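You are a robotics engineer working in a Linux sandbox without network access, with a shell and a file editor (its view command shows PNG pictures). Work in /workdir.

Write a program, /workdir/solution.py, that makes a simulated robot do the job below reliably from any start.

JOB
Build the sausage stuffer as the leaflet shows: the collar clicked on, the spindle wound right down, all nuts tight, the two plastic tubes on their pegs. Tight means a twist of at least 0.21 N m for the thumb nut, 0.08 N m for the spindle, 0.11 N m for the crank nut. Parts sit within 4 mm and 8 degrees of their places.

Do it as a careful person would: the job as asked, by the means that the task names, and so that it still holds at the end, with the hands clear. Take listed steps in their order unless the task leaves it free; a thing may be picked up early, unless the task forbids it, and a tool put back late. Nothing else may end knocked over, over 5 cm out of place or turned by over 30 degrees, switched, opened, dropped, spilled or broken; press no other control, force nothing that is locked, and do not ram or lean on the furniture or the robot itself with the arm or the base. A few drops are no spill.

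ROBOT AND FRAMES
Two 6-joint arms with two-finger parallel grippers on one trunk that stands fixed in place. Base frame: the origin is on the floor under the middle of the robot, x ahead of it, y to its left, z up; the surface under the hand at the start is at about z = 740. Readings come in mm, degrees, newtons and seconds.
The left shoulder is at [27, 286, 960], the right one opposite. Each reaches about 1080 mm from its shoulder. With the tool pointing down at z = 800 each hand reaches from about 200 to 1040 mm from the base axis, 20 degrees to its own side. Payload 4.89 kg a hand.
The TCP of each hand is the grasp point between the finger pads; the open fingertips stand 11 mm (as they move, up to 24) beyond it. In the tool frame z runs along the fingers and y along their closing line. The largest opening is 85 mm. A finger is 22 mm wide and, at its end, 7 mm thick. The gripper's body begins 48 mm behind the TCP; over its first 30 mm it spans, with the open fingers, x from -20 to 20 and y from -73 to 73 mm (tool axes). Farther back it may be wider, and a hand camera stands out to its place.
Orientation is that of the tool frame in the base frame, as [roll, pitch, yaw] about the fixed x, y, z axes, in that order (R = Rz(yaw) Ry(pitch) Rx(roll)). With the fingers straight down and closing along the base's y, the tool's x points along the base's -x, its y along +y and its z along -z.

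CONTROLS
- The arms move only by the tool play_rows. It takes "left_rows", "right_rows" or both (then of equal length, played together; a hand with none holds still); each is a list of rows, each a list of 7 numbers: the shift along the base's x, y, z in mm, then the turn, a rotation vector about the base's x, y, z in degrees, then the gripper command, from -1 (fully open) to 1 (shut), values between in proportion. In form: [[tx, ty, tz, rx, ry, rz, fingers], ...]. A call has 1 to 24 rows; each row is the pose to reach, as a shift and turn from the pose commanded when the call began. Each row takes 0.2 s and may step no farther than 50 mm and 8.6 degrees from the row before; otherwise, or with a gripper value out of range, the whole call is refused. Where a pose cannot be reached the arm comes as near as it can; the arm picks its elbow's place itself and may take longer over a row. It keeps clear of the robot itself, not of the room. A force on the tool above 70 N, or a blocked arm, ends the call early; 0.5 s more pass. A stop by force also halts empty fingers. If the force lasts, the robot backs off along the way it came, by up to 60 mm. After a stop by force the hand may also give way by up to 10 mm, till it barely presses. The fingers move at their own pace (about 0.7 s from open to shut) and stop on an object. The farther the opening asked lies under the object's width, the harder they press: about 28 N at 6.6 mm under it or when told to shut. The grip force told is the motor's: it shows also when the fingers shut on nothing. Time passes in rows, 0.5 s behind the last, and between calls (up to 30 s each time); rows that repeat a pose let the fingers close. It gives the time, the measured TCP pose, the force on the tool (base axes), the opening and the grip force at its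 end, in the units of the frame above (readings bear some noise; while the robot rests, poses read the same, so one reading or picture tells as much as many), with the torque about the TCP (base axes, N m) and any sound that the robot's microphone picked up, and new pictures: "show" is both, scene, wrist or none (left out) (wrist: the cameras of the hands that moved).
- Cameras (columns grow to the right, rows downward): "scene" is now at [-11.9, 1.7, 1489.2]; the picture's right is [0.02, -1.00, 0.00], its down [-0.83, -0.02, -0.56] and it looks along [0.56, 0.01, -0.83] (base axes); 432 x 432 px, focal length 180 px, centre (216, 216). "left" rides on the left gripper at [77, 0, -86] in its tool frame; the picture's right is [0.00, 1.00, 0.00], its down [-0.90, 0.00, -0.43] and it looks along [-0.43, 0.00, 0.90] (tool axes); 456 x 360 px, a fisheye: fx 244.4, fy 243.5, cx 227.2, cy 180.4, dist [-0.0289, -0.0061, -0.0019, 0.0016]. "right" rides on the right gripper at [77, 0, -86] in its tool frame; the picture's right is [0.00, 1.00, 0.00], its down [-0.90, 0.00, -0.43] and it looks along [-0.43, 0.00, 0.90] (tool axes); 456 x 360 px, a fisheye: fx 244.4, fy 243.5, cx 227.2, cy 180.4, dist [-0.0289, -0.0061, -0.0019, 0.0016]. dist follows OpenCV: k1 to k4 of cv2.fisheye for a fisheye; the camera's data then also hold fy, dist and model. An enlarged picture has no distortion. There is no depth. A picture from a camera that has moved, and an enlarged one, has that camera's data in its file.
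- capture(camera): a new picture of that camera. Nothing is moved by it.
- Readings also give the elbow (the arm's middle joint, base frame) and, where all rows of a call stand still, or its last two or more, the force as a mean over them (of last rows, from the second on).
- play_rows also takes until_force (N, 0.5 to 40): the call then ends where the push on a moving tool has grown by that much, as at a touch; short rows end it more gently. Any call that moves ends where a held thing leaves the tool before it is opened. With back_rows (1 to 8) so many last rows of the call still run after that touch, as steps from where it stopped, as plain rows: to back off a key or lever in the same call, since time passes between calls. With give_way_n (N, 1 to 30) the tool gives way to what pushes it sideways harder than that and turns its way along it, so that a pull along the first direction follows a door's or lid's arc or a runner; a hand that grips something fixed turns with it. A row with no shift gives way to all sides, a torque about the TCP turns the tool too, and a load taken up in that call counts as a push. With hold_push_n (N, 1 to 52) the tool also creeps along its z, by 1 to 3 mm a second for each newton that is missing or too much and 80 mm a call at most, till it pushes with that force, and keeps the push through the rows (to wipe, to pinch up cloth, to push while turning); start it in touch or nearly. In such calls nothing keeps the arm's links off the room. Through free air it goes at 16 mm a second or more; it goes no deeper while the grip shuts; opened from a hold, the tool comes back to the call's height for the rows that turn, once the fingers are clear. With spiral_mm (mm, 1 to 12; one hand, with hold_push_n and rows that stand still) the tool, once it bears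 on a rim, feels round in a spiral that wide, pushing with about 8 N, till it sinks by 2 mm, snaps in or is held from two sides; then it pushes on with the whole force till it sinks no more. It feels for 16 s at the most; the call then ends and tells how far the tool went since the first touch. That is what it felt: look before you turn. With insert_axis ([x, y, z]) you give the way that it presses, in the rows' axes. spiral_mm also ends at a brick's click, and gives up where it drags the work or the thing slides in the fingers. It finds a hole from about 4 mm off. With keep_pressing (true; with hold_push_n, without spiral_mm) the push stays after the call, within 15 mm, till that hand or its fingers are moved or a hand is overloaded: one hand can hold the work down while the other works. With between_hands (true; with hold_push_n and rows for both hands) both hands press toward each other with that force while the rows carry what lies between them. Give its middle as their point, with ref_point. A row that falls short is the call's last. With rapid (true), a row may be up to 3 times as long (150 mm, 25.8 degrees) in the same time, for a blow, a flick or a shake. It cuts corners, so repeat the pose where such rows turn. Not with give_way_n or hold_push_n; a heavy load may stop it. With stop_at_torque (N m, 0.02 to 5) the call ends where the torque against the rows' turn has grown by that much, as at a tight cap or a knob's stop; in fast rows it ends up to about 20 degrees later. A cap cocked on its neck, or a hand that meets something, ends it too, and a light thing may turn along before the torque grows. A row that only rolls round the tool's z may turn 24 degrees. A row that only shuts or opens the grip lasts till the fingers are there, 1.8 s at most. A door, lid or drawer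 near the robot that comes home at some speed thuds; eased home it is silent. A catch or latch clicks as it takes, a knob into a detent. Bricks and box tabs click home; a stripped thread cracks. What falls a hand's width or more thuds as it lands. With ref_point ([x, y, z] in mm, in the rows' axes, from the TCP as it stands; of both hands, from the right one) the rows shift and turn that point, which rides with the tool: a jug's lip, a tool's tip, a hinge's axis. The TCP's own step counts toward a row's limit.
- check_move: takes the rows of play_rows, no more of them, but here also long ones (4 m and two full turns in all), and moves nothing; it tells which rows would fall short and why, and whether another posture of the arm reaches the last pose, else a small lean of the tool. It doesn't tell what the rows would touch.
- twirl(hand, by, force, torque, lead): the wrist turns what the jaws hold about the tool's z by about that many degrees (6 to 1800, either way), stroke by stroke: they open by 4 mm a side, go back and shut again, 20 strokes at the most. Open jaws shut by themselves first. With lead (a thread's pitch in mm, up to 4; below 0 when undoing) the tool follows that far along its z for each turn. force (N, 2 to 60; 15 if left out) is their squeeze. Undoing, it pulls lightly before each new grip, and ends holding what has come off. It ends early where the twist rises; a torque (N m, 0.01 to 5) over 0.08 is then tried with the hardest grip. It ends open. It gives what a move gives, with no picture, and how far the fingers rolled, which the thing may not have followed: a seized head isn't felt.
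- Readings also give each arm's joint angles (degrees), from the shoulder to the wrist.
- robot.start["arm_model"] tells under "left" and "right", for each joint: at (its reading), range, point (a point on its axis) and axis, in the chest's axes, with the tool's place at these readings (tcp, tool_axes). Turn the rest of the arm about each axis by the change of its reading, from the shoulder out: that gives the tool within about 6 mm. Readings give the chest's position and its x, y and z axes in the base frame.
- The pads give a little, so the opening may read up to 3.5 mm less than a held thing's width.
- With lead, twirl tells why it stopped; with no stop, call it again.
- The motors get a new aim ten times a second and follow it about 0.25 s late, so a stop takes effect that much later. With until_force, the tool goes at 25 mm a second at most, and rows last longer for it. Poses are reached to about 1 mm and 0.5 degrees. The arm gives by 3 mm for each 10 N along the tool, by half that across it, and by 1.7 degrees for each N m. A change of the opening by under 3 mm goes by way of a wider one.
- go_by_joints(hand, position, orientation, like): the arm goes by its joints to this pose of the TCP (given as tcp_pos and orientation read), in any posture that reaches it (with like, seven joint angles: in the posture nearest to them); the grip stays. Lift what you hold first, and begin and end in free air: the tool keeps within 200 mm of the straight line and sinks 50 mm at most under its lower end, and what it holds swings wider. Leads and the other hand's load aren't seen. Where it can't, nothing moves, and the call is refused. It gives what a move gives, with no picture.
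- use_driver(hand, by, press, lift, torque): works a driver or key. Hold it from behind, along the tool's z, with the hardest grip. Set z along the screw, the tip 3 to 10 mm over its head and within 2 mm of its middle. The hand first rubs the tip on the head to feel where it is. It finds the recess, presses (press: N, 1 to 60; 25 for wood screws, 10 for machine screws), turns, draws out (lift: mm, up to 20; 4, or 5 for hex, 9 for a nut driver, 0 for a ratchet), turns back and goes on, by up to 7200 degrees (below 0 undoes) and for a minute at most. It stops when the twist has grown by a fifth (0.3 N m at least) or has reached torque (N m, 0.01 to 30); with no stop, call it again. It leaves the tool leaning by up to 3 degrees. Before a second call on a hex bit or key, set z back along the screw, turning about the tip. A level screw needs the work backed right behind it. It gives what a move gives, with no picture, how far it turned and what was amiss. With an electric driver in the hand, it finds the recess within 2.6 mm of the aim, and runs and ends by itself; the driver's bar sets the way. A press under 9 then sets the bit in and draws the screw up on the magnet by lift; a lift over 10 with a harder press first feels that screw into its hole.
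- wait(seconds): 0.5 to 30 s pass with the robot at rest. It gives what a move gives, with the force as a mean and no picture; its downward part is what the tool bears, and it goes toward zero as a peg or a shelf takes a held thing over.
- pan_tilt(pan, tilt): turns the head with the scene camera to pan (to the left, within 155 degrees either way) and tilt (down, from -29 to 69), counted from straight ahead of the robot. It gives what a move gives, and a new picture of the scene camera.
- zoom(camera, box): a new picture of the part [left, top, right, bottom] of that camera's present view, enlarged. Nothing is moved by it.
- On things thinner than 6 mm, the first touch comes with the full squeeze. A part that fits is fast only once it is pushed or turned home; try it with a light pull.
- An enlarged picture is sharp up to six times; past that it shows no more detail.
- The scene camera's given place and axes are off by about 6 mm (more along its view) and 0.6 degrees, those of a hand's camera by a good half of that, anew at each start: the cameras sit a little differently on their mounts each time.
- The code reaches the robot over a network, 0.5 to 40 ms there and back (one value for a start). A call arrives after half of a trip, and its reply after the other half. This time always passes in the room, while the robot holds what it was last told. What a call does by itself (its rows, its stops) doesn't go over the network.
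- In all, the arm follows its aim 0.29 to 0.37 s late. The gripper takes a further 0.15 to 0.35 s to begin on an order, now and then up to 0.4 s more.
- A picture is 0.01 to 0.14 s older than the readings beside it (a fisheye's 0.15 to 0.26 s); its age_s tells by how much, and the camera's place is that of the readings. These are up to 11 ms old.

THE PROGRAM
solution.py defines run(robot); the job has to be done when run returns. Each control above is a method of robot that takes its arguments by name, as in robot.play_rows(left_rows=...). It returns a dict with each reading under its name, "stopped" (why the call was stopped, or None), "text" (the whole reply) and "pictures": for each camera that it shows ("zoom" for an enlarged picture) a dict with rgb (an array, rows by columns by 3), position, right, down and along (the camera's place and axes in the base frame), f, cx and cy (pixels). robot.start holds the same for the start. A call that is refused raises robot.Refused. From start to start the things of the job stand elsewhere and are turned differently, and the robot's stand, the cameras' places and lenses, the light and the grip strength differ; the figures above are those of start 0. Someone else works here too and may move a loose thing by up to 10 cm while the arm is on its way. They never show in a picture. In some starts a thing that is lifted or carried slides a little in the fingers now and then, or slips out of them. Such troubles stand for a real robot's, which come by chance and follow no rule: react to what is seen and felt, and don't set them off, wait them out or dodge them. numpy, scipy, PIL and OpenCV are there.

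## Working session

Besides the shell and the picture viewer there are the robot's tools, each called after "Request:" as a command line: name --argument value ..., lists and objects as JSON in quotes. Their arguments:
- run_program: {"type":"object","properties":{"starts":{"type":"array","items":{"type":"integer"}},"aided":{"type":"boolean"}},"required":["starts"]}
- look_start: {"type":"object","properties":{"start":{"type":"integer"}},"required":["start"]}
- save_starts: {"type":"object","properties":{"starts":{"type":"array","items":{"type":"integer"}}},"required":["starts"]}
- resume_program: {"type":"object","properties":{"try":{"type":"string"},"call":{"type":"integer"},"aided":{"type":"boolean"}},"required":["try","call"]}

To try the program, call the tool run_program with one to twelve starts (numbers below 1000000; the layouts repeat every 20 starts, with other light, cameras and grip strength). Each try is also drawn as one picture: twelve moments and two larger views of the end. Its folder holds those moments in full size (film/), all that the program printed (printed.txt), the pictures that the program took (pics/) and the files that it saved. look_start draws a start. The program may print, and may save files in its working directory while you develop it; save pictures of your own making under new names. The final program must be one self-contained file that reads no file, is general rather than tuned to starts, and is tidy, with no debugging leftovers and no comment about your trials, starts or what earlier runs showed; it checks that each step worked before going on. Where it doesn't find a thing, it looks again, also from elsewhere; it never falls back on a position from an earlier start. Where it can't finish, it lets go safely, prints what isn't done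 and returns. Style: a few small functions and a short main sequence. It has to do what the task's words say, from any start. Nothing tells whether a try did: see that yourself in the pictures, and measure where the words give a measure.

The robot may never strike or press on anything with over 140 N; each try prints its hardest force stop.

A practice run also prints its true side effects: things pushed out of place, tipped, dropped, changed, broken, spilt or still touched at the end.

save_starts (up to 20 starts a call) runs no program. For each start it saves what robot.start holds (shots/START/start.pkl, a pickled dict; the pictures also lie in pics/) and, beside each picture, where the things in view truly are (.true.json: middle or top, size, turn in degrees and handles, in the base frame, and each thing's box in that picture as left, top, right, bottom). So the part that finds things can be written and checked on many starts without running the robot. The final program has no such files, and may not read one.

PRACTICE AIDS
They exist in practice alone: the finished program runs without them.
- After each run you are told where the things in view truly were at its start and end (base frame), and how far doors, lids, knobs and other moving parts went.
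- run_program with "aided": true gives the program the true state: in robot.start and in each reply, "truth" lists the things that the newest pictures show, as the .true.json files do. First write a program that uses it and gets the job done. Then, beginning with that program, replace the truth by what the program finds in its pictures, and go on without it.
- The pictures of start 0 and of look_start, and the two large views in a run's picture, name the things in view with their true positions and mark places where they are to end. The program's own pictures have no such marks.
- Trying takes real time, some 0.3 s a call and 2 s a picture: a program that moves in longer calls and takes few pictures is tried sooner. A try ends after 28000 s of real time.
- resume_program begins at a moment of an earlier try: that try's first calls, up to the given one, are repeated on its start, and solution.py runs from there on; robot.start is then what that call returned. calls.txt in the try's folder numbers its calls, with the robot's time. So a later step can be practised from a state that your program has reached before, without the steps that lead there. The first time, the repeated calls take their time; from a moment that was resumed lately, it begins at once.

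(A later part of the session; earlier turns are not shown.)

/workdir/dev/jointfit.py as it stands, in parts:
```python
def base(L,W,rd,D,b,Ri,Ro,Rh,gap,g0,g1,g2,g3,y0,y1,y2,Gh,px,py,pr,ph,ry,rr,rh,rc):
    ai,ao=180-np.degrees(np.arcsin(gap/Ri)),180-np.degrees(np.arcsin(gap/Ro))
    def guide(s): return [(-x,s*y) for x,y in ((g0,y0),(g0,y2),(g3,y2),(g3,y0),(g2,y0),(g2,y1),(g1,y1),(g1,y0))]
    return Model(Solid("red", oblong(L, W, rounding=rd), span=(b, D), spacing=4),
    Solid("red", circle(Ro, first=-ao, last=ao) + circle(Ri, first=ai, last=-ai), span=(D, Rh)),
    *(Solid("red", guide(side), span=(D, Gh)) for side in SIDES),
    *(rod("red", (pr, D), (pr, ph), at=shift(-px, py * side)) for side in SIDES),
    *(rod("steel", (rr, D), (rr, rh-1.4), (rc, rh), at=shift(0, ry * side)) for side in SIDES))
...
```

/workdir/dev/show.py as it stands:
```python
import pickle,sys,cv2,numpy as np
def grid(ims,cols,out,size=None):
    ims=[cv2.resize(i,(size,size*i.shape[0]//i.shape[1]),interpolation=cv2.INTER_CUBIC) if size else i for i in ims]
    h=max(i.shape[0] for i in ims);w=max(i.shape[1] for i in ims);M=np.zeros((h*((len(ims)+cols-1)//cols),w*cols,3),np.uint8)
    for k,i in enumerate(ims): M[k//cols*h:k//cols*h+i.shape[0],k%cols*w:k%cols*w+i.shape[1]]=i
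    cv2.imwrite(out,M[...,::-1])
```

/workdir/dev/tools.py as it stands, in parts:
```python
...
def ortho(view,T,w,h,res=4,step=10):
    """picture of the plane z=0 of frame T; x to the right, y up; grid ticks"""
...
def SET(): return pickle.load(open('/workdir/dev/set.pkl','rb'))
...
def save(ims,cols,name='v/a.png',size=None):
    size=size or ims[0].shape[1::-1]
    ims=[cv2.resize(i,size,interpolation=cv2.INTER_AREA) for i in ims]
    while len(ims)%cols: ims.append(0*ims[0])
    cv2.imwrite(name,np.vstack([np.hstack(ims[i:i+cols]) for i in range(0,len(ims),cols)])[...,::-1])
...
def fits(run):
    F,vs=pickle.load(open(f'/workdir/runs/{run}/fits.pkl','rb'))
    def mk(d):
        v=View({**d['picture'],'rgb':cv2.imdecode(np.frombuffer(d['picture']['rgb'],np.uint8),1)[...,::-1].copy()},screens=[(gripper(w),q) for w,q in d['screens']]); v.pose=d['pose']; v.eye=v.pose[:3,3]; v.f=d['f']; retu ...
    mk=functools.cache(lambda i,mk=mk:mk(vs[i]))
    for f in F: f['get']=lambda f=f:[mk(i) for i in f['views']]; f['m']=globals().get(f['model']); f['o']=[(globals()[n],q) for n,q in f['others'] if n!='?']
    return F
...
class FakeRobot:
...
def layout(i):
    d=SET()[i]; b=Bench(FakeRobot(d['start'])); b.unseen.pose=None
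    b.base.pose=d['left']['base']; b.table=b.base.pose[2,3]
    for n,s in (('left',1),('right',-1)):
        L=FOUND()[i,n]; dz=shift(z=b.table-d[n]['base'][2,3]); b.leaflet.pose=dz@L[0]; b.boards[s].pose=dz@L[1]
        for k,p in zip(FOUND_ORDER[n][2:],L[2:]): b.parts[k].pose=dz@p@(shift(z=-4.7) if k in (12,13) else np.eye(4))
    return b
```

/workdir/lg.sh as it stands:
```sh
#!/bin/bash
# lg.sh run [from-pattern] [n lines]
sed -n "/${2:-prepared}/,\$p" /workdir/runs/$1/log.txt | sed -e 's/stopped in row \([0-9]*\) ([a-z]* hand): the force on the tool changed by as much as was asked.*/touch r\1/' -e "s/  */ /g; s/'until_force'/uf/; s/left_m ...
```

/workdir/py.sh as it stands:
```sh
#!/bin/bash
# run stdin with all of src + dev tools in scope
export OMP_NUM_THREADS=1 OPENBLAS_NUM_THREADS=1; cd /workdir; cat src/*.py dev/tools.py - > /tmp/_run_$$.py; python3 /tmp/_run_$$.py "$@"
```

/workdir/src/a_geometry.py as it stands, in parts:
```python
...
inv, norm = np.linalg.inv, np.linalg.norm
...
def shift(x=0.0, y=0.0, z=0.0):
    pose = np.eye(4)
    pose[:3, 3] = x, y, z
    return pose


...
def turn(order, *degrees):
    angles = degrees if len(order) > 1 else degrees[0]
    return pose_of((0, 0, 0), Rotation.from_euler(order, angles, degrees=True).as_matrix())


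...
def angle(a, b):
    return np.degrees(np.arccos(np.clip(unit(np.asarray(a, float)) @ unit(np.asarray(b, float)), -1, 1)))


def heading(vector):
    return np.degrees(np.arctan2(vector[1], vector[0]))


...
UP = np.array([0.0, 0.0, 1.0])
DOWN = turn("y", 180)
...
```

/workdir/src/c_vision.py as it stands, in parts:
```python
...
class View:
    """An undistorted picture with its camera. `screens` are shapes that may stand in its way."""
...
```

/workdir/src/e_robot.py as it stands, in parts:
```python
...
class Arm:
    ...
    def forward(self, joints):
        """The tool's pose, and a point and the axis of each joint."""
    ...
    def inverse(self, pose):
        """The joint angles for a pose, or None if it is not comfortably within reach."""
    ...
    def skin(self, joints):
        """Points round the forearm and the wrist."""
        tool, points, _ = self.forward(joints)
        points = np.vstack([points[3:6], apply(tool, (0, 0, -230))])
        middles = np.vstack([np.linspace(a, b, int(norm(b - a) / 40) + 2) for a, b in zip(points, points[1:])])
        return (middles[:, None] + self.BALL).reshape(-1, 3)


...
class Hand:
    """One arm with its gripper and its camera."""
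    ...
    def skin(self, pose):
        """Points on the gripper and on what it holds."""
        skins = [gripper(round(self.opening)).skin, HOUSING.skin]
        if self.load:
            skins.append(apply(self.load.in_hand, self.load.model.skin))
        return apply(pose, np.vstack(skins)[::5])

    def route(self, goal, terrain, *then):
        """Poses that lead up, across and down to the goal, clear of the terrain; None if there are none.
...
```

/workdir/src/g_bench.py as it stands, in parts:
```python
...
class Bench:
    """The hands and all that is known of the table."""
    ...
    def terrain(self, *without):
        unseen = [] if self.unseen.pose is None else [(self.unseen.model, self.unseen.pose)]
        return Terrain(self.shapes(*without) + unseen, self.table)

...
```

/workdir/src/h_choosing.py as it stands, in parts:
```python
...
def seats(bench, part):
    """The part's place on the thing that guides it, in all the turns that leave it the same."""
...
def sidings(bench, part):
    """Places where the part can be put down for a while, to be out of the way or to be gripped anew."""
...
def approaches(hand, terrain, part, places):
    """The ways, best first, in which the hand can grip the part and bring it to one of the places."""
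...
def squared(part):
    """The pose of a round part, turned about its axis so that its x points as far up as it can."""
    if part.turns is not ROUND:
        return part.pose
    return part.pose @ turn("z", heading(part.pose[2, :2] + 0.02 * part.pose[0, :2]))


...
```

View /workdir/v/a.png

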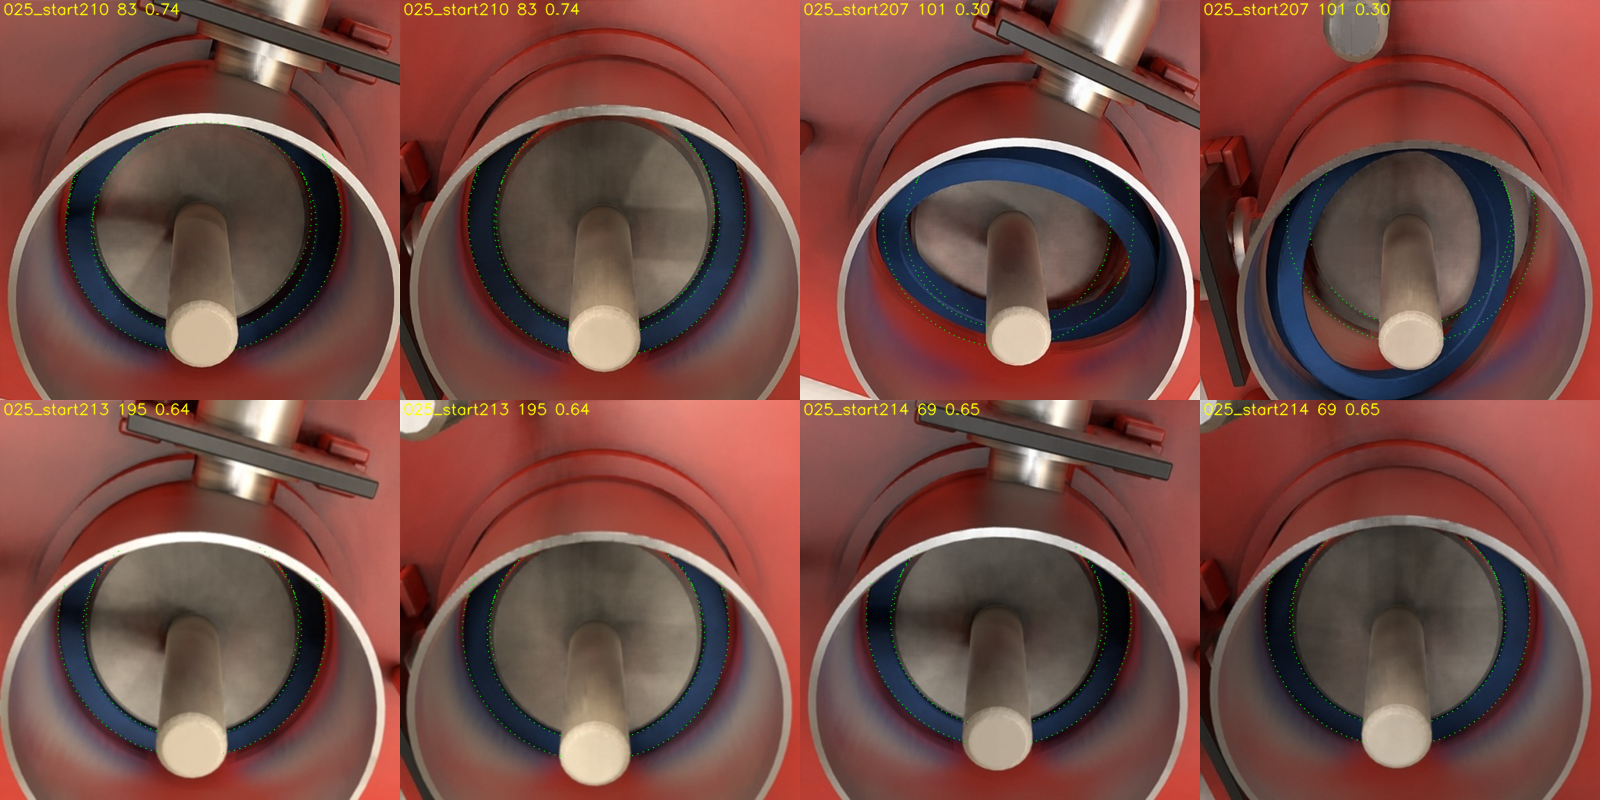

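```bash
cd /workdir; ls v | head -50; ./lg.sh 025_start207 "===== 4 seal" 400 200 | sed '/===== 5/,$d' | grep -E "fit#|place|fed|TROUBLE|grip cost|done|SEARCH" | tail -32; ./lg.sh 025_start207 "place .579.9 19.7 766" 10 220;  ./lg.sh 025_start210 "place .553.9 -96.8 766" 10 220
```

```text
a.png
b.png
c.png
leaf0.png
leaf1.png
p0.png
p10.png
 459 803.9 fit#144 measure SEAL sup 0.83 moved [-2.3 1.3 -1.8 1.7 4.8 0.1] at [590.5 10.6 749. ] tilt 19.1
 461 810.0 TROUBLE approach there is no room to grip it
 469 822.8 fit#145 measure SEAL sup 0.00 moved [0. 0. 0. 0. 0. 0.] at [590.5 10.6 749. ] tilt 19.1
 469 822.8 fit#146 measure SEAL sup 0.28 moved [-0.3 1. 1.6 -5.7 -3.6 0.5] at [589.4 9.8 760.3] tilt 9.9
 478 836.5 fit#147 find SEAL sup 0.62 moved [ 2.1 2.6 2. 0.9 -2.7 0.6] at [589.4 12.3 749. ] tilt 4.7
 478 836.5 SEARCH seal [590.5 10.6 749.3] 130 -> [589.1 12.1 752.9] tilt 5
 485 849.1 fit#148 measure SEAL sup 0.83 moved [ 0. -0.2 -1.6 1.4 0.8 0.1] at [589.4 12.1 747.3] tilt 5.0
 487 855.4 TROUBLE approach there is no room to grip it
 495 868.2 fit#149 measure SEAL sup 0.00 moved [0. 0. 0. 0. 0. 0.] at [589.4 12.1 747.3] tilt 5.0
 495 868.2 fit#150 measure SEAL sup 0.00 moved [0. 0. 0. 0. 0. 0.] at [587.8 7.3 751.4] tilt 13.8
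 504 881.9 fit#151 find SEAL sup 0.00 moved [0. 0. 0. 0. 0. 0.] at [591.6 11.2 740.5] tilt 3.3
 504 881.9 SEARCH seal [589.4 12.1 749.3] 130 -> [591.7 11.4 744.4] tilt 3
 511 894.5 fit#152 measure SEAL sup 0.00 moved [0. 0. 0. 0. 0. 0.] at [591.6 11.2 740.5] tilt 3.3
 511 894.5 fit#153 measure SEAL sup 0.00 moved [0. 0. 0. 0. 0. 0.] at [594.2 8.2 743.2] tilt 15.5
 521 909.3 fit#154 find SEAL sup 0.39 moved [ 0.4 -0.4 2.4 -2.9 -4.5 0.6] at [754.5 136.2 756.7] tilt 50.7
 521 909.3 SEARCH seal [533.8 295.8 749.3] 300 -> [755.7 139. 759.1] tilt 51
 527 920.0 fit#155 measure SEAL sup 0.12 moved [-0.4 0.3 -0. 0.2 2.5 -4.2] at [754.1 136.5 756.6] tilt 51.6
 527 920.0 fit#156 measure SEAL sup 0.17 moved [ 2.4 -0.9 -1.8 -1.1 0. 1.3] at [760.2 128.1 769.6] tilt 88.1
 536 933.0 fit#157 find SEAL sup 0.73 moved [-1. 0.2 -2.3 -3.7 -8.3 0.8] at [591.1 8.2 750.3] tilt 5.3
 536 933.0 SEARCH seal [579.4 20. 749.3] 200 -> [591.5 8.2 754.2] tilt 5
 542 944.7 fit#158 measure SEAL sup 0.33 moved [ 0.9 1.5 5. 4.5 -1.1 2.9] at [592. 9.7 755.3] tilt 6.4
 542 944.7 fit#159 measure SEAL sup 0.43 moved [ 2.3 0.5 -1.3 -0.1 -4.7 -0.5] at [591.6 8.2 749.8] tilt 14.1
 553 962.6 fit#160 find SEAL sup 0.47 moved [-0.6 1. -1.1 7.3 -3.7 1.6] at [585.4 7.6 759.9] tilt 24.1
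 553 962.6 SEARCH seal [ 533.5 -254.5 749.3] 300 -> [583.9 7.1 763.4] tilt 24
 561 977.9 fit#161 measure SEAL sup 0.27 moved [-0.7 1.2 -1.8 1.6 -0.8 0.5] at [584.7 8.8 758.1] tilt 25.4
 561 977.9 fit#162 measure SEAL sup 0.37 moved [-0. -0.1 -0.5 -2.1 2.1 -1.1] at [587.1 8.3 760.1] tilt 3.1
 567 989.1 fit#163 measure SEAL sup 0.32 moved [ 0.5 -0.8 -1.1 5.7 -0.3 1.9] at [580.4 18.8 765.6] tilt 5.7
 567 989.1 fit#164 measure SEAL sup 0.29 moved [ 0.7 -0.2 -4.4 -3.4 -4.8 -3.2] at [580.6 19.5 766.3] tilt 5.8
 567 989.1 fit#165 measure SEAL sup 0.26 moved [ 0.1 0. -2.2 -2. -1.4 0.6] at [580. 19.7 772.5] tilt 2.4
 567 989.1 fit#166 measure SEAL sup 0.21 moved [-0.6 -0.1 -1.5 -0.4 -3. 0.1] at [579.3 19.6 837.2] tilt 3.0
 567 989.1 fit#167 measure SEAL sup 0.28 moved [ 0.7 -0.5 -0.2 2.5 -0.8 1.2] at [580.7 19.7 763.8] tilt 4.2
 567 989.1 done seal [ 0.5 -0.8 -1.1] tilt 5.7 600s cpu 52
 263 488.9 place [553.9 -96.8 766.7] final lean 0 misfit 0.2 0.2
 263 488.9 > feed
 264 490.8 5r [ 0. 0. -6.1 0. 0. 0. ] l {uf: 4.0} -> [ 518.4 -105.7 868.7] F [-0.5 -0.3 0.6] w 8.6 40.4 STOP touch r5
 264 490.8 fed to 74.7
 265 492.1 2r [0. 0. 0. 0. 0. 0.] l -> [ 518.5 -105.6 868.6] F [ 1.3 0.5 -0.4] w 15.7 0.2 
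 266 493.4 3r [ 0.1 0.2 35. 0. 0. 0. ] l -> [ 517.8 -104.9 904. ] F [-0.1 -0.5 -0.6] w 15.3 0.1 
 266 493.4 > locate seal
 268 498.0 17r [49.1 10. 25.6 -4.3 -7.4 90.3] l -> [568.5 -95.2 928.8] F [0.1 0.1 0. ] w 40.6 0.0 
 271 503.3 22r [ -19.4 -13.8 0.8 -0.3 0. -120.2] l -> [ 548.6 -109.1 929.5] F [-0.7 -1.1 0. ] w 40.6 0.0 
 272 503.3 fit#83 measure SEAL sup 0.74 moved [ 0.8 0.1 5.7 -4.7 4.8 -3.1] at [554.7 -96.7 772.5] tilt 6.7
```

```bash
cd /workdir && ./lg.sh 025_start218 "===== 18" 22 260; echo; ./lg.sh 025_start213 "===== 18" 18 260; echo;  grep -B6 -A3 "TROUBLE" runs/025_start214/log.txt | sed -e 's/left_mean force.*//' | cut -c1-230; ls runs/025_start218/ runs/025_start218/film
```

```text
 808 1886.1 ===== 18 black tube
 808 1886.1 > locate black tube
 810 1892.8 24r [ 142.8 -530.4 -47.8 -0.1 0.1 -48.7] r -> [ 737.6 -624. 910.9] F [-0.3 -0.7 0.1] w 40.5 0.1 
 813 1897.2 18r [ 11. 38.2 -0.1 -0.3 -0.2 -90. ] r -> [ 749.5 -585.7 910.9] F [-0.9 0.3 -0.2] w 40.5 0.1 
 814 1897.2 fit#288 measure BLACK_TUBE sup 0.59 moved [ 0.3 0.5 0.4 -0. -0.4 0.2] at [ 750.2 -569.5 756.9] tilt 98.5
 814 1897.2 > take black tube
 814 1897.2 > approach black tube
 816 1904.6 16r [ 27.3 -73.8 -123.4 69.7 30.1 -12.4] r -> [ 791.8 -634.7 805.8] F [ 0.2 -0.4 0.6] w 24.3 0.1 STOP stopped in row 10 (right hand): the arm was blocked; the commanded pose is now the measured one the right forearm leant on something, up to 63 N s
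 816 1904.6 TROUBLE approach the right hand was stopped: stopped in row 10 (right hand): the arm was blocked; the commanded pose is now the measured one
 816 1904.6 > recover
 817 1906.0 2r [0. 0. 0. 0. 0. 0.] l -> [ 399.6 518.8 1089.7] F [ 0. -0.2 0. ] w 54.5 0.0  the right forearm leant on something, up to 17 N stops so far: 1
 818 1907.5 2r [0. 0. 0. 0. 0. 0.] r -> [ 791.4 -634.1 805.9] F [-0.4 -0.1 -0.8] w 31.4 0.1  the right forearm leant on something, up to 17 N stops so far: 1
 818 1907.5 > locate black tube
 820 1911.1 12r [-42.4 48.9 105.5 -38.8 -23.6 2. ] r -> [ 749.5 -585.8 910.2] F [ 0.4 0.7 -0.3] w 40.3 0.0  the right forearm leant on something, up to 14 N stops so far: 1
 823 1915.7 19r [-12.4 -36.7 1.2 0.1 -0. 90.1] r -> [ 736.2 -622.9 911.1] F [ 0.1 0.2 -0.6] w 40.3 0.1  stops so far: 1
 824 1915.7 fit#289 measure BLACK_TUBE sup 0.63 moved [ 0.2 0.2 0.4 0.2 -0.4 -0.2] at [ 750.4 -569.3 757.3] tilt 98.5
 824 1915.7 > take black tube
 824 1915.7 > approach black tube
 826 1923.4 24r [ 40.6 -36.5 -123.3 31.1 79.6 -87.2] r -> [ 772.8 -647.5 873.2] F [ 0.5 0.1 -0.2] w 24.2 0.0 STOP stopped in row 9 (right hand): the arm was blocked; the commanded pose is now the measured one the right forearm leant on something, up to 30 N st
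 826 1923.4 TROUBLE approach the right hand was stopped: stopped in row 9 (right hand): the arm was blocked; the commanded pose is now the measured one
 826 1923.4 > recover
 827 1925.1 2r [0. 0. 0. 0. 0. 0.] l -> [ 400. 518.4 1089.6] F [-0.5 -0.3 -0.5] w 61.6 0.0  the right forearm leant on something, up to 9 N stops so far: 2

1051 2390.4 ===== 18 black tube
1051 2390.4 > locate black tube
1053 2397.2 24r [ 52.8 -564.6 -50. 9.7 -4.6 -61.9] r -> [ 486.1 -526.6 908.8] F [-0.3 -0.4 0. ] w 40.4 0.1 
1056 2401.5 18r [ 7.8 41.3 0.4 0. 0.1 -90.3] r -> [ 492.8 -483.7 910.3] F [ 0.2 -0.5 0. ] w 40.4 0.0 
1057 2401.5 fit#546 measure BLACK_TUBE sup 0.65 moved [ 0.6 -0.3 -0. -0.2 -0.2 0.2] at [ 501.2 -469.5 755.9] tilt 98.4
1057 2401.5 > take black tube
1057 2401.5 > approach black tube
1059 2409.9 16r [ 31.2 -76.8 -123.7 69.2 31.3 -17.8] r -> [ 513.4 -515. 803.1] F [ 0.6 -0.3 0.1] w 24.1 0.0 STOP stopped in row 12 (right hand): the arm was blocked (forearm on something outside); the commanded pose is now the measured one the right forearm le
1059 2409.9 TROUBLE approach the right hand was stopped: stopped in row 12 (right hand): the arm was blocked (forearm on something outside); the commanded pose is now the measured one
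1059 2409.9 > recover
1060 2411.3 2r [0. 0. 0. 0. 0. 0.] l -> [ 399.3 521. 1088.7] F [-0.4 0.5 -0.1] w 51.2 0.1  hardest press of base, trunk or arm so far: 34 N stops so far: 1
1061 2412.8 2r [0. 0. 0. 0. 0. 0.] r -> [ 513.5 -515. 803.2] F [-0.2 -0.3 0. ] w 31.5 0.0  hardest press of base, trunk or arm so far: 34 N stops so far: 1
1061 2412.8 > locate black tube
1063 2416.1 13r [-18.9 29.5 106.2 -43.7 -27.4 8.4] r -> [ 495.6 -486.2 909.7] F [0.9 0.2 1.2] w 40.3 0.0  hardest press of base, trunk or arm so far: 34 N stops so far: 1
1066 2420.4 18r [ -9.3 -40.4 -0.3 0.2 -0.1 89.9] r -> [ 485.9 -526.3 908.3] F [-1.1 -0.5 -0.4] w 40.3 0.1  hardest press of base, trunk or arm so far: 34 N stops so far: 1
1067 2420.4 fit#547 measure BLACK_TUBE sup 0.63 moved [-0.1 0.3 0.3 0.2 -0.1 -0. ] at [ 501.1 -469.2 756.2] tilt 98.6
1067 2420.4 > take black tube
1067 2420.4 > approach black tube

 300  530.0     2r [0. 0. 0. 0. 0. 0.] r {'hold_push_n': 9, 'insert_axis': [-0.0, -0.0, -1.0], 'spiral_mm': 4} -> [566.1 -89.3 874.5] F [11.6  6.2  6.4] w 15.0 31.0  
 301  531.1     2r [ 0.   0.  -1.6  0.   0.   0. ] r {'until_force': 4.0} -> [566.1 -89.3 874.5] F [11.2  6.7  8.4] w 15.0 31.5  
 301  531.1 fed to -0.9
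 302  533.0     6r [0. 0. 0. 0. 0. 0.] r {'hold_push_n': 10, 'insert_axis': [-0.0, -0.0, -1.0]} -> [566.  -89.3 874.4] F [13.1  5.6 10. ] w 15.0 31.7  
 303  535.2     2r [0. 0. 0. 0. 0. 0.] r  -> [566.1 -89.3 874.5] F [ 0.4 -0.6 -0.2] w 23.2 0.1  
 304  536.5     3r [-1.3 -0.  35.   0.   0.   0. ] r  -> [560.2 -91.2 903.3] F [ 0.3  0.  -0.1] w 23.2 0.0  
 304  536.5 TROUBLE put the right hand fell short of its aim
 304  536.5 > recover
 305  538.0     2r [0. 0. 0. 0. 0. 0.] l  -> [ 399.6  519.5 1086.5] F [ 0.1 -0.7  1. ] w 47.6 0.1  
 306  539.5     2r [0. 0. 0. 0. 0. 0.] r  -> [560.5 -91.2 903.2] F [-0.2  0.1 -0.5] w 30.2 0.0  
--
 568 1340.7     16r [ -30.5 -410.7 -143.    -0.3   -0.   -47.4] r  -> [ 504.2 -564.7  921.6] F [ 0.3 -0.3 -0.2] w 42.6 0.0  
 571 1345.1     18r [-14.2 -40.4  -1.4   0.2   0.2  89.8] r  -> [ 490.6 -603.8  919.1] F [ 0.  -1.2 -1.1] w 42.6 0.1  
 572 1345.1 fit#200 measure CRANK sup 0.62 moved [-1.5 -0.1 -0.3  1.7 -1.1  0. ] at [ 485.5 -575.4  760.1] tilt 89.5
 572 1345.1 > take crank
 572 1345.1 > approach crank
 574 1359.0     24r [  71.   -36.7 -129.3   39.    83.9  -86.4] r  -> [ 548.1 -638.4  828.7] F [0.2 0.8 0.3] w 31.6 0.0 STOP stopped in row 19 (right hand): the arm was blocked; the commanded pose is now the measured one the right
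 574 1359.0 TROUBLE approach the right hand was stopped: stopped in row 19 (right hand): the arm was blocked; the commanded pose is now the measured one
 574 1359.0 > recover
 575 1360.5     2r [0. 0. 0. 0. 0. 0.] l  -> [ 399.6  519.5 1086.4] F [-0.2  0.3 -0.9] w 54.3 0.1  
 576 1361.8     2r [0. 0. 0. 0. 0. 0.] r  -> [ 548.  -638.5  828.7] F [-0.6 -0.6 -0.4] w 38.3 0.1  
runs/025_start218/:
calls.txt
film
film.png
fits.pkl
log.txt
pics
printed.txt
snaps.pkl
solution.py

runs/025_start218/film:
00_0s.png
01_41s.png
02_97s.png
03_201s.png
04_331s.png
05_461s.png
06_711s.png
07_927s.png
08_1213s.png
09_1501s.png
10_1788s.png
11_2148s.png
```

View /workdir/runs/025_start218/film.png

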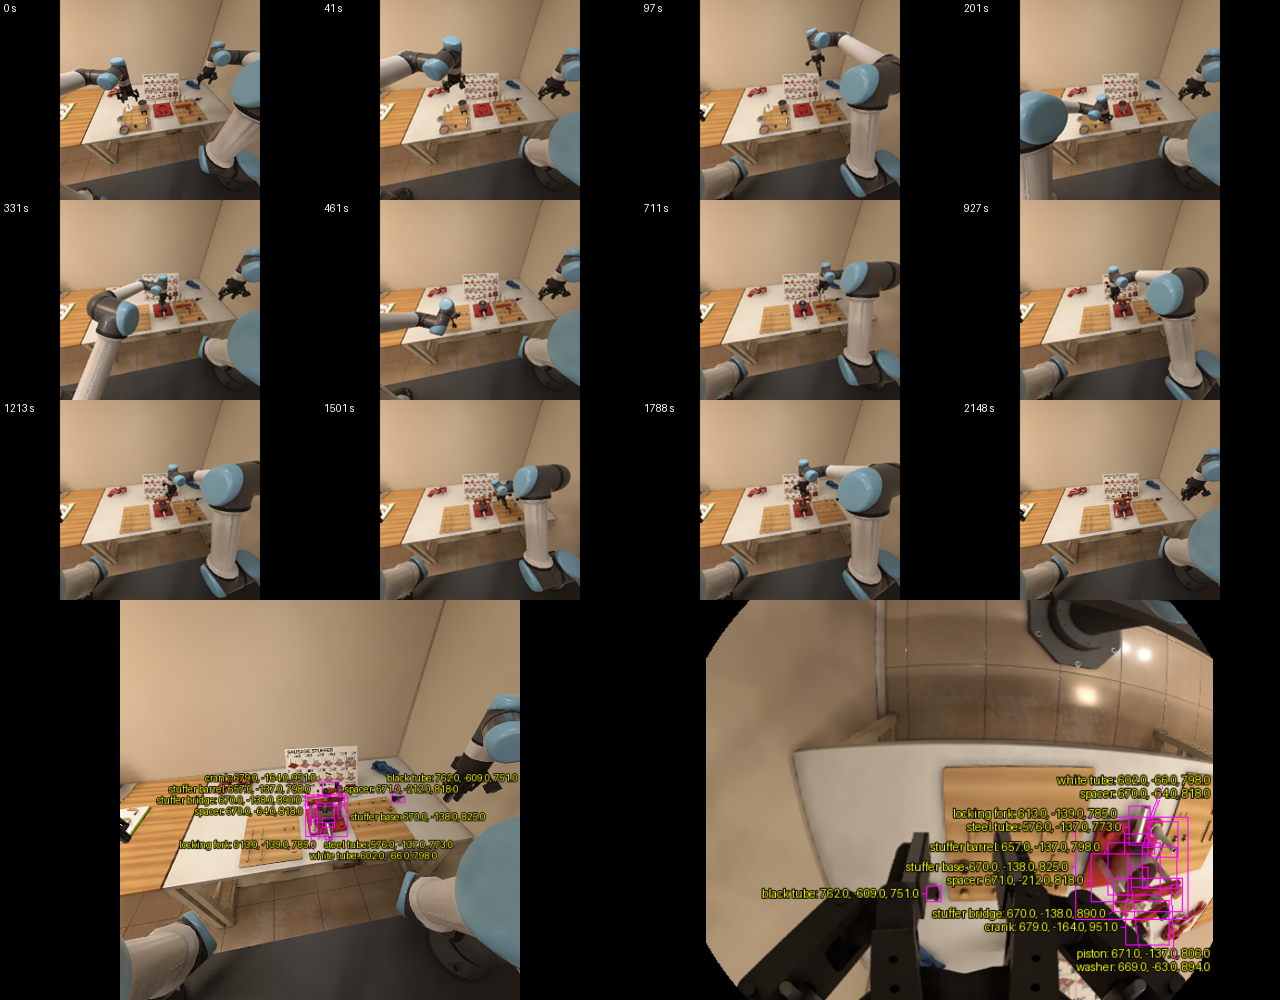

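```bash
cd /workdir && sed -n 816,817p runs/025_start218/calls.txt | cut -c1-300; cat src/a_geometry.py | sed -n 1,231p | grep -nE "^def |^class |    def " ; ./py.sh <<'EOF'
ims=[]
for i in (18,13,14,8,11,0):
    b=layout(i); st=SET()[i]['start']; v=View(st['pictures']['scene']) if 'rgb' in st['pictures']['scene'] else None
    R=b.boards[-1].pose[:3,3]; L=b.boards[1].pose[:3,3]
    print(i,'base',b.base.pose[:3,3],'R',R,'L',L,'leaflet',b.leaflet.pose[:3,3])
    T=shift(R[0],R[1],b.table)@turn('z',-90)
    ims.append(ortho(v,T,(-100,700),(-300,700),res=0.6,step=100))
save(ims,3)
EOF
```

```text
816 1904.6 s play_rows
817 1906.0 s play_rows
25:def shift(x=0.0, y=0.0, z=0.0):
31:def pose_of(position, axes):
37:def turn(order, *degrees):
42:def apply(pose, points):
46:def unit(vectors):
50:def nudged(pose, step):
55:def step_to(start, end):
60:def angle(a, b):
64:def heading(vector):
68:def best_first(options, *costs):
85:def circle(radius, x=0.0, y=0.0, first=0, last=360):
90:def oblong(length, width, x=0.0, y=0.0, rounding=0.0):
97:def trace(loop, spacing):
108:def corners(loop):
113:def at_height(flat, z):
117:class Solid:
121:    def __init__(self, colour, *loops, span=None, at=np.eye(4), spacing=2.0):
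136:    def _flat(self):
151:    def _turned(self):
152:        def ring(r, z):
162:    def contour(self, eye):
177:    def hides(self, points, eye):
195:class Model:
198:    def __init__(self, *solids):
205:    def hides(self, pose, points, eye):
215:    def contour(self, pose, eye):
221:def rod(colour, *profile, **options):
226:def sleeve(colour, inner, outer, bottom, top, **options):
230:def block(colour, length, width, x, y, bottom, top, **options):
18 base [ 669.15 -137.11  738.63] R [ 624.92 -404.54  738.79] L [618.94 144.32 739.67] leaflet [ 840.32 -162.28  741.3 ]
13 base [499.21 -35.9  738.14] R [ 484.57 -305.71  738.3 ] L [465.9  233.92 739.16] leaflet [684.38 -57.23 740.96]
14 base [ 565.03 -162.99  738.47] R [ 533.78 -454.38  738.6 ] L [533.57  95.61 739.16] leaflet [ 724.3  -171.34  741.09]
8 base [530.03  21.18 738.99] R [ 484.1  -253.28  739.44] L [483.74 311.39 739.98] leaflet [708.38 -16.15 741.31]
11 base [ 638.4  -184.05  738.74] R [ 633.09 -454.02  739.1 ] L [626.46  99.15 739.47] leaflet [ 839.59 -181.8   741.25]
0 base [439.36 -37.74 738.64] R [ 434.41 -302.34  739.02] L [430.65 238.49 739.84] leaflet [639.18 -30.56 741.36]
```

View /workdir/v/a.png

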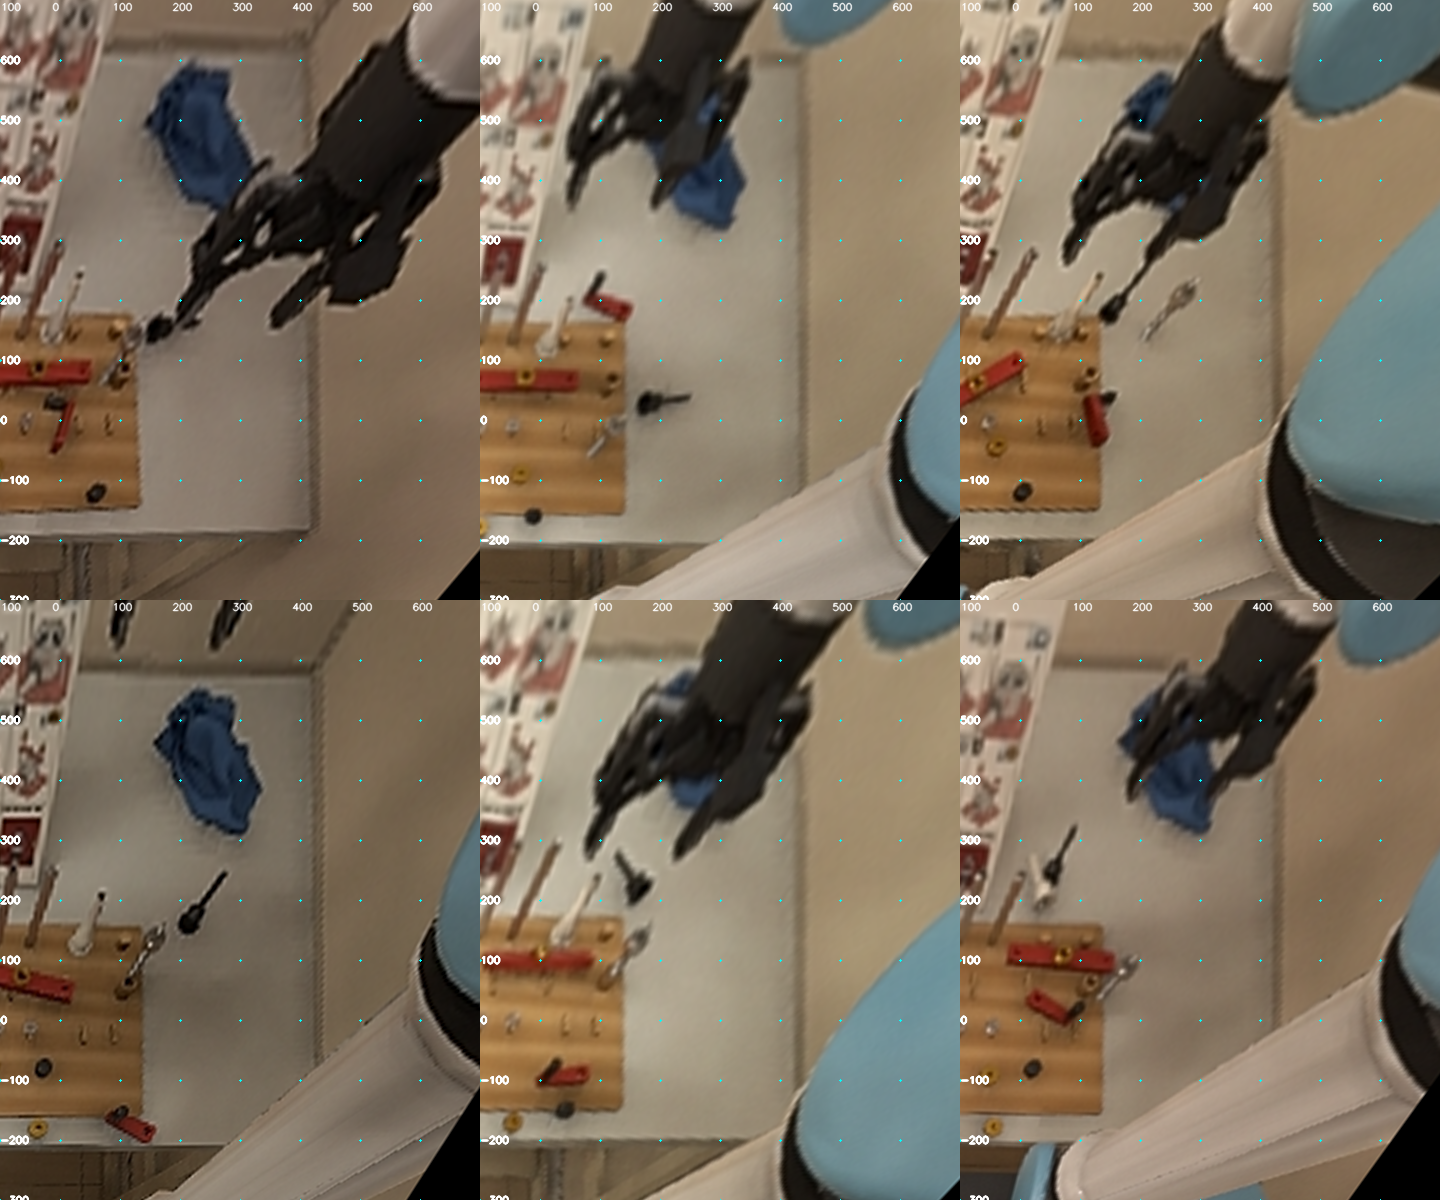

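```bash
cd /workdir && grep -l -E "leant|hardest press" runs/0*/log.txt; cat >> dev/tools.py <<'EOF'
def snap(run,k):
    s=pickle.load(open(f'/workdir/runs/{run}/snaps.pkl','rb'))[k]; st=s['start']
    st={**st,'pictures':{n:{**p,'rgb':np.zeros((360,456,3),np.uint8)} for n,p in st['pictures'].items()}}
    b=Bench(FakeRobot(st)); s=s['state']; b.table=s['table']; b.unseen.pose=None
    for t,p in zip((b.base,b.leaflet,b.boards[1],b.boards[-1]),s['poses']): t.pose=p
    for t,(p,d) in zip(b.parts,s['parts']): t.pose,t.placed=p,d
    for k,(e,w) in s['hands'].items(): b.hands[k].error,b.hands[k].white=e,w
    return b
EOF
./py.sh <<'EOF'
print([round(layout(i).base.pose[1,3]-layout(i).boards[-1].pose[1,3]) for i in range(20)])
print([round(heading(layout(i).boards[-1].pose[:,0]),1) for i in range(20)])
Hand.reaches=lambda s,p:True
for run,k,fi,stop,start in (('025_start213',18,546,(513.4,-515,803.1),(492.8,-483.7,910.3)),('025_start218',18,288,(791.8,-634.7,805.8),(749.5,-585.7,910.9)),('025_start214',15,200,(548.1,-638.4,828.7),(490.6,-603.8,919.1))):
    b=snap(run,k); part=b.parts[k]; f=fits(run)[fi]; part.pose=f['pose']; part.pose=squared(part); h=b.hands[-1]
    h.pose=f['get']()[-1].screens[0][1]; h.joints=h.arm.inverse(h.pose)
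    (tool,grip),c=next(approaches(h,b.terrain(part),part,seats(b,part)+sidings(b,part)))
    r=h.route(tool@shift(z=-35),b.terrain()); R=b.boards[-1].pose[:3,3]
    print(run,'lean',angle(tool[:3,2],-UP))
    for p in r:
        j=h.arm.inverse(p)
        if j is not None and norm(p[:3,3]-stop)<25: print('  ',p[:3,3],'dist %.0f'%norm(p[:3,3]-stop),'skin min y rel',round(h.arm.skin(j)[:,1].min()-R[1]))
    j=h.arm.inverse(shift(400,-520,b.table+350)@DOWN); print('park',h.arm.skin(j)[:,1].min()); 
print(h.arm.forward(j)[1])
EOF
```

```text
runs/025_start213/log.txt
runs/025_start214/log.txt
runs/025_start218/log.txt
[265, 267, 278, 274, 274, 279, 291, 274, 274, 286, 258, 270, 278, 270, 291, 265, 287, 285, 267, 275]
[np.float64(-0.2), np.float64(-0.3), np.float64(0.2), np.float64(-0.1), np.float64(0.1), np.float64(-0.0), np.float64(0.1), np.float64(-0.2), np.float64(0.1), np.float64(0.1), np.float64(0.2), np.float64(0.5), np.float64(0.0), np.float64(0.1), np.float64(0.0), np.float64(0.3), np.float64(0.0), np.float64(0.2), np.float64(1.4), np.float64(-0.1)]
025_start213 lean 53.45617604676541
   [ 510.61 -515.34  825.71] dist 23 skin min y rel -371
   [ 511.77 -521.05  814.68] dist 13 skin min y rel -398
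   [ 513.06 -527.05  805.7 ] dist 12 skin min y rel -427
   [ 514.77 -533.65  798.64] dist 19 skin min y rel -457
park -616.8542915025155
025_start218 lean 53.505775654593364
   [ 792.55 -632.29  816.21] dist 11 skin min y rel -403
   [ 792.23 -638.56  805.22] dist 4 skin min y rel -434
   [ 790.23 -644.06  797.04] dist 13 skin min y rel -465
   [ 787.   -648.98  791.54] dist 21 skin min y rel -495
park -616.8742848718946
025_start214 lean 59.61908349870047
   [ 538.99 -635.87  848.17] dist 22 skin min y rel -400
   [ 542.   -637.14  841.89] dist 15 skin min y rel -411
   [ 544.87 -638.21  835.6 ] dist 8 skin min y rel -422
   [ 547.59 -639.08  829.31] dist 1 skin min y rel -433
   [ 550.17 -639.77  823.02] dist 6 skin min y rel -443
   [ 552.6  -640.28  816.74] dist 13 skin min y rel -453
   [ 554.9  -640.61  810.49] dist 20 skin min y rel -462
park -616.8426901503224
[[  60.07 -419.98  960.  ]
 [ 146.18 -312.12  960.  ]
 [ 146.18 -312.12  960.  ]
 [ -63.18 -312.52 1352.38]
 [ 242.66 -556.84 1330.47]
 [ 321.86 -457.56 1330.47]
 [ 400.03 -520.03 1230.51]]
```

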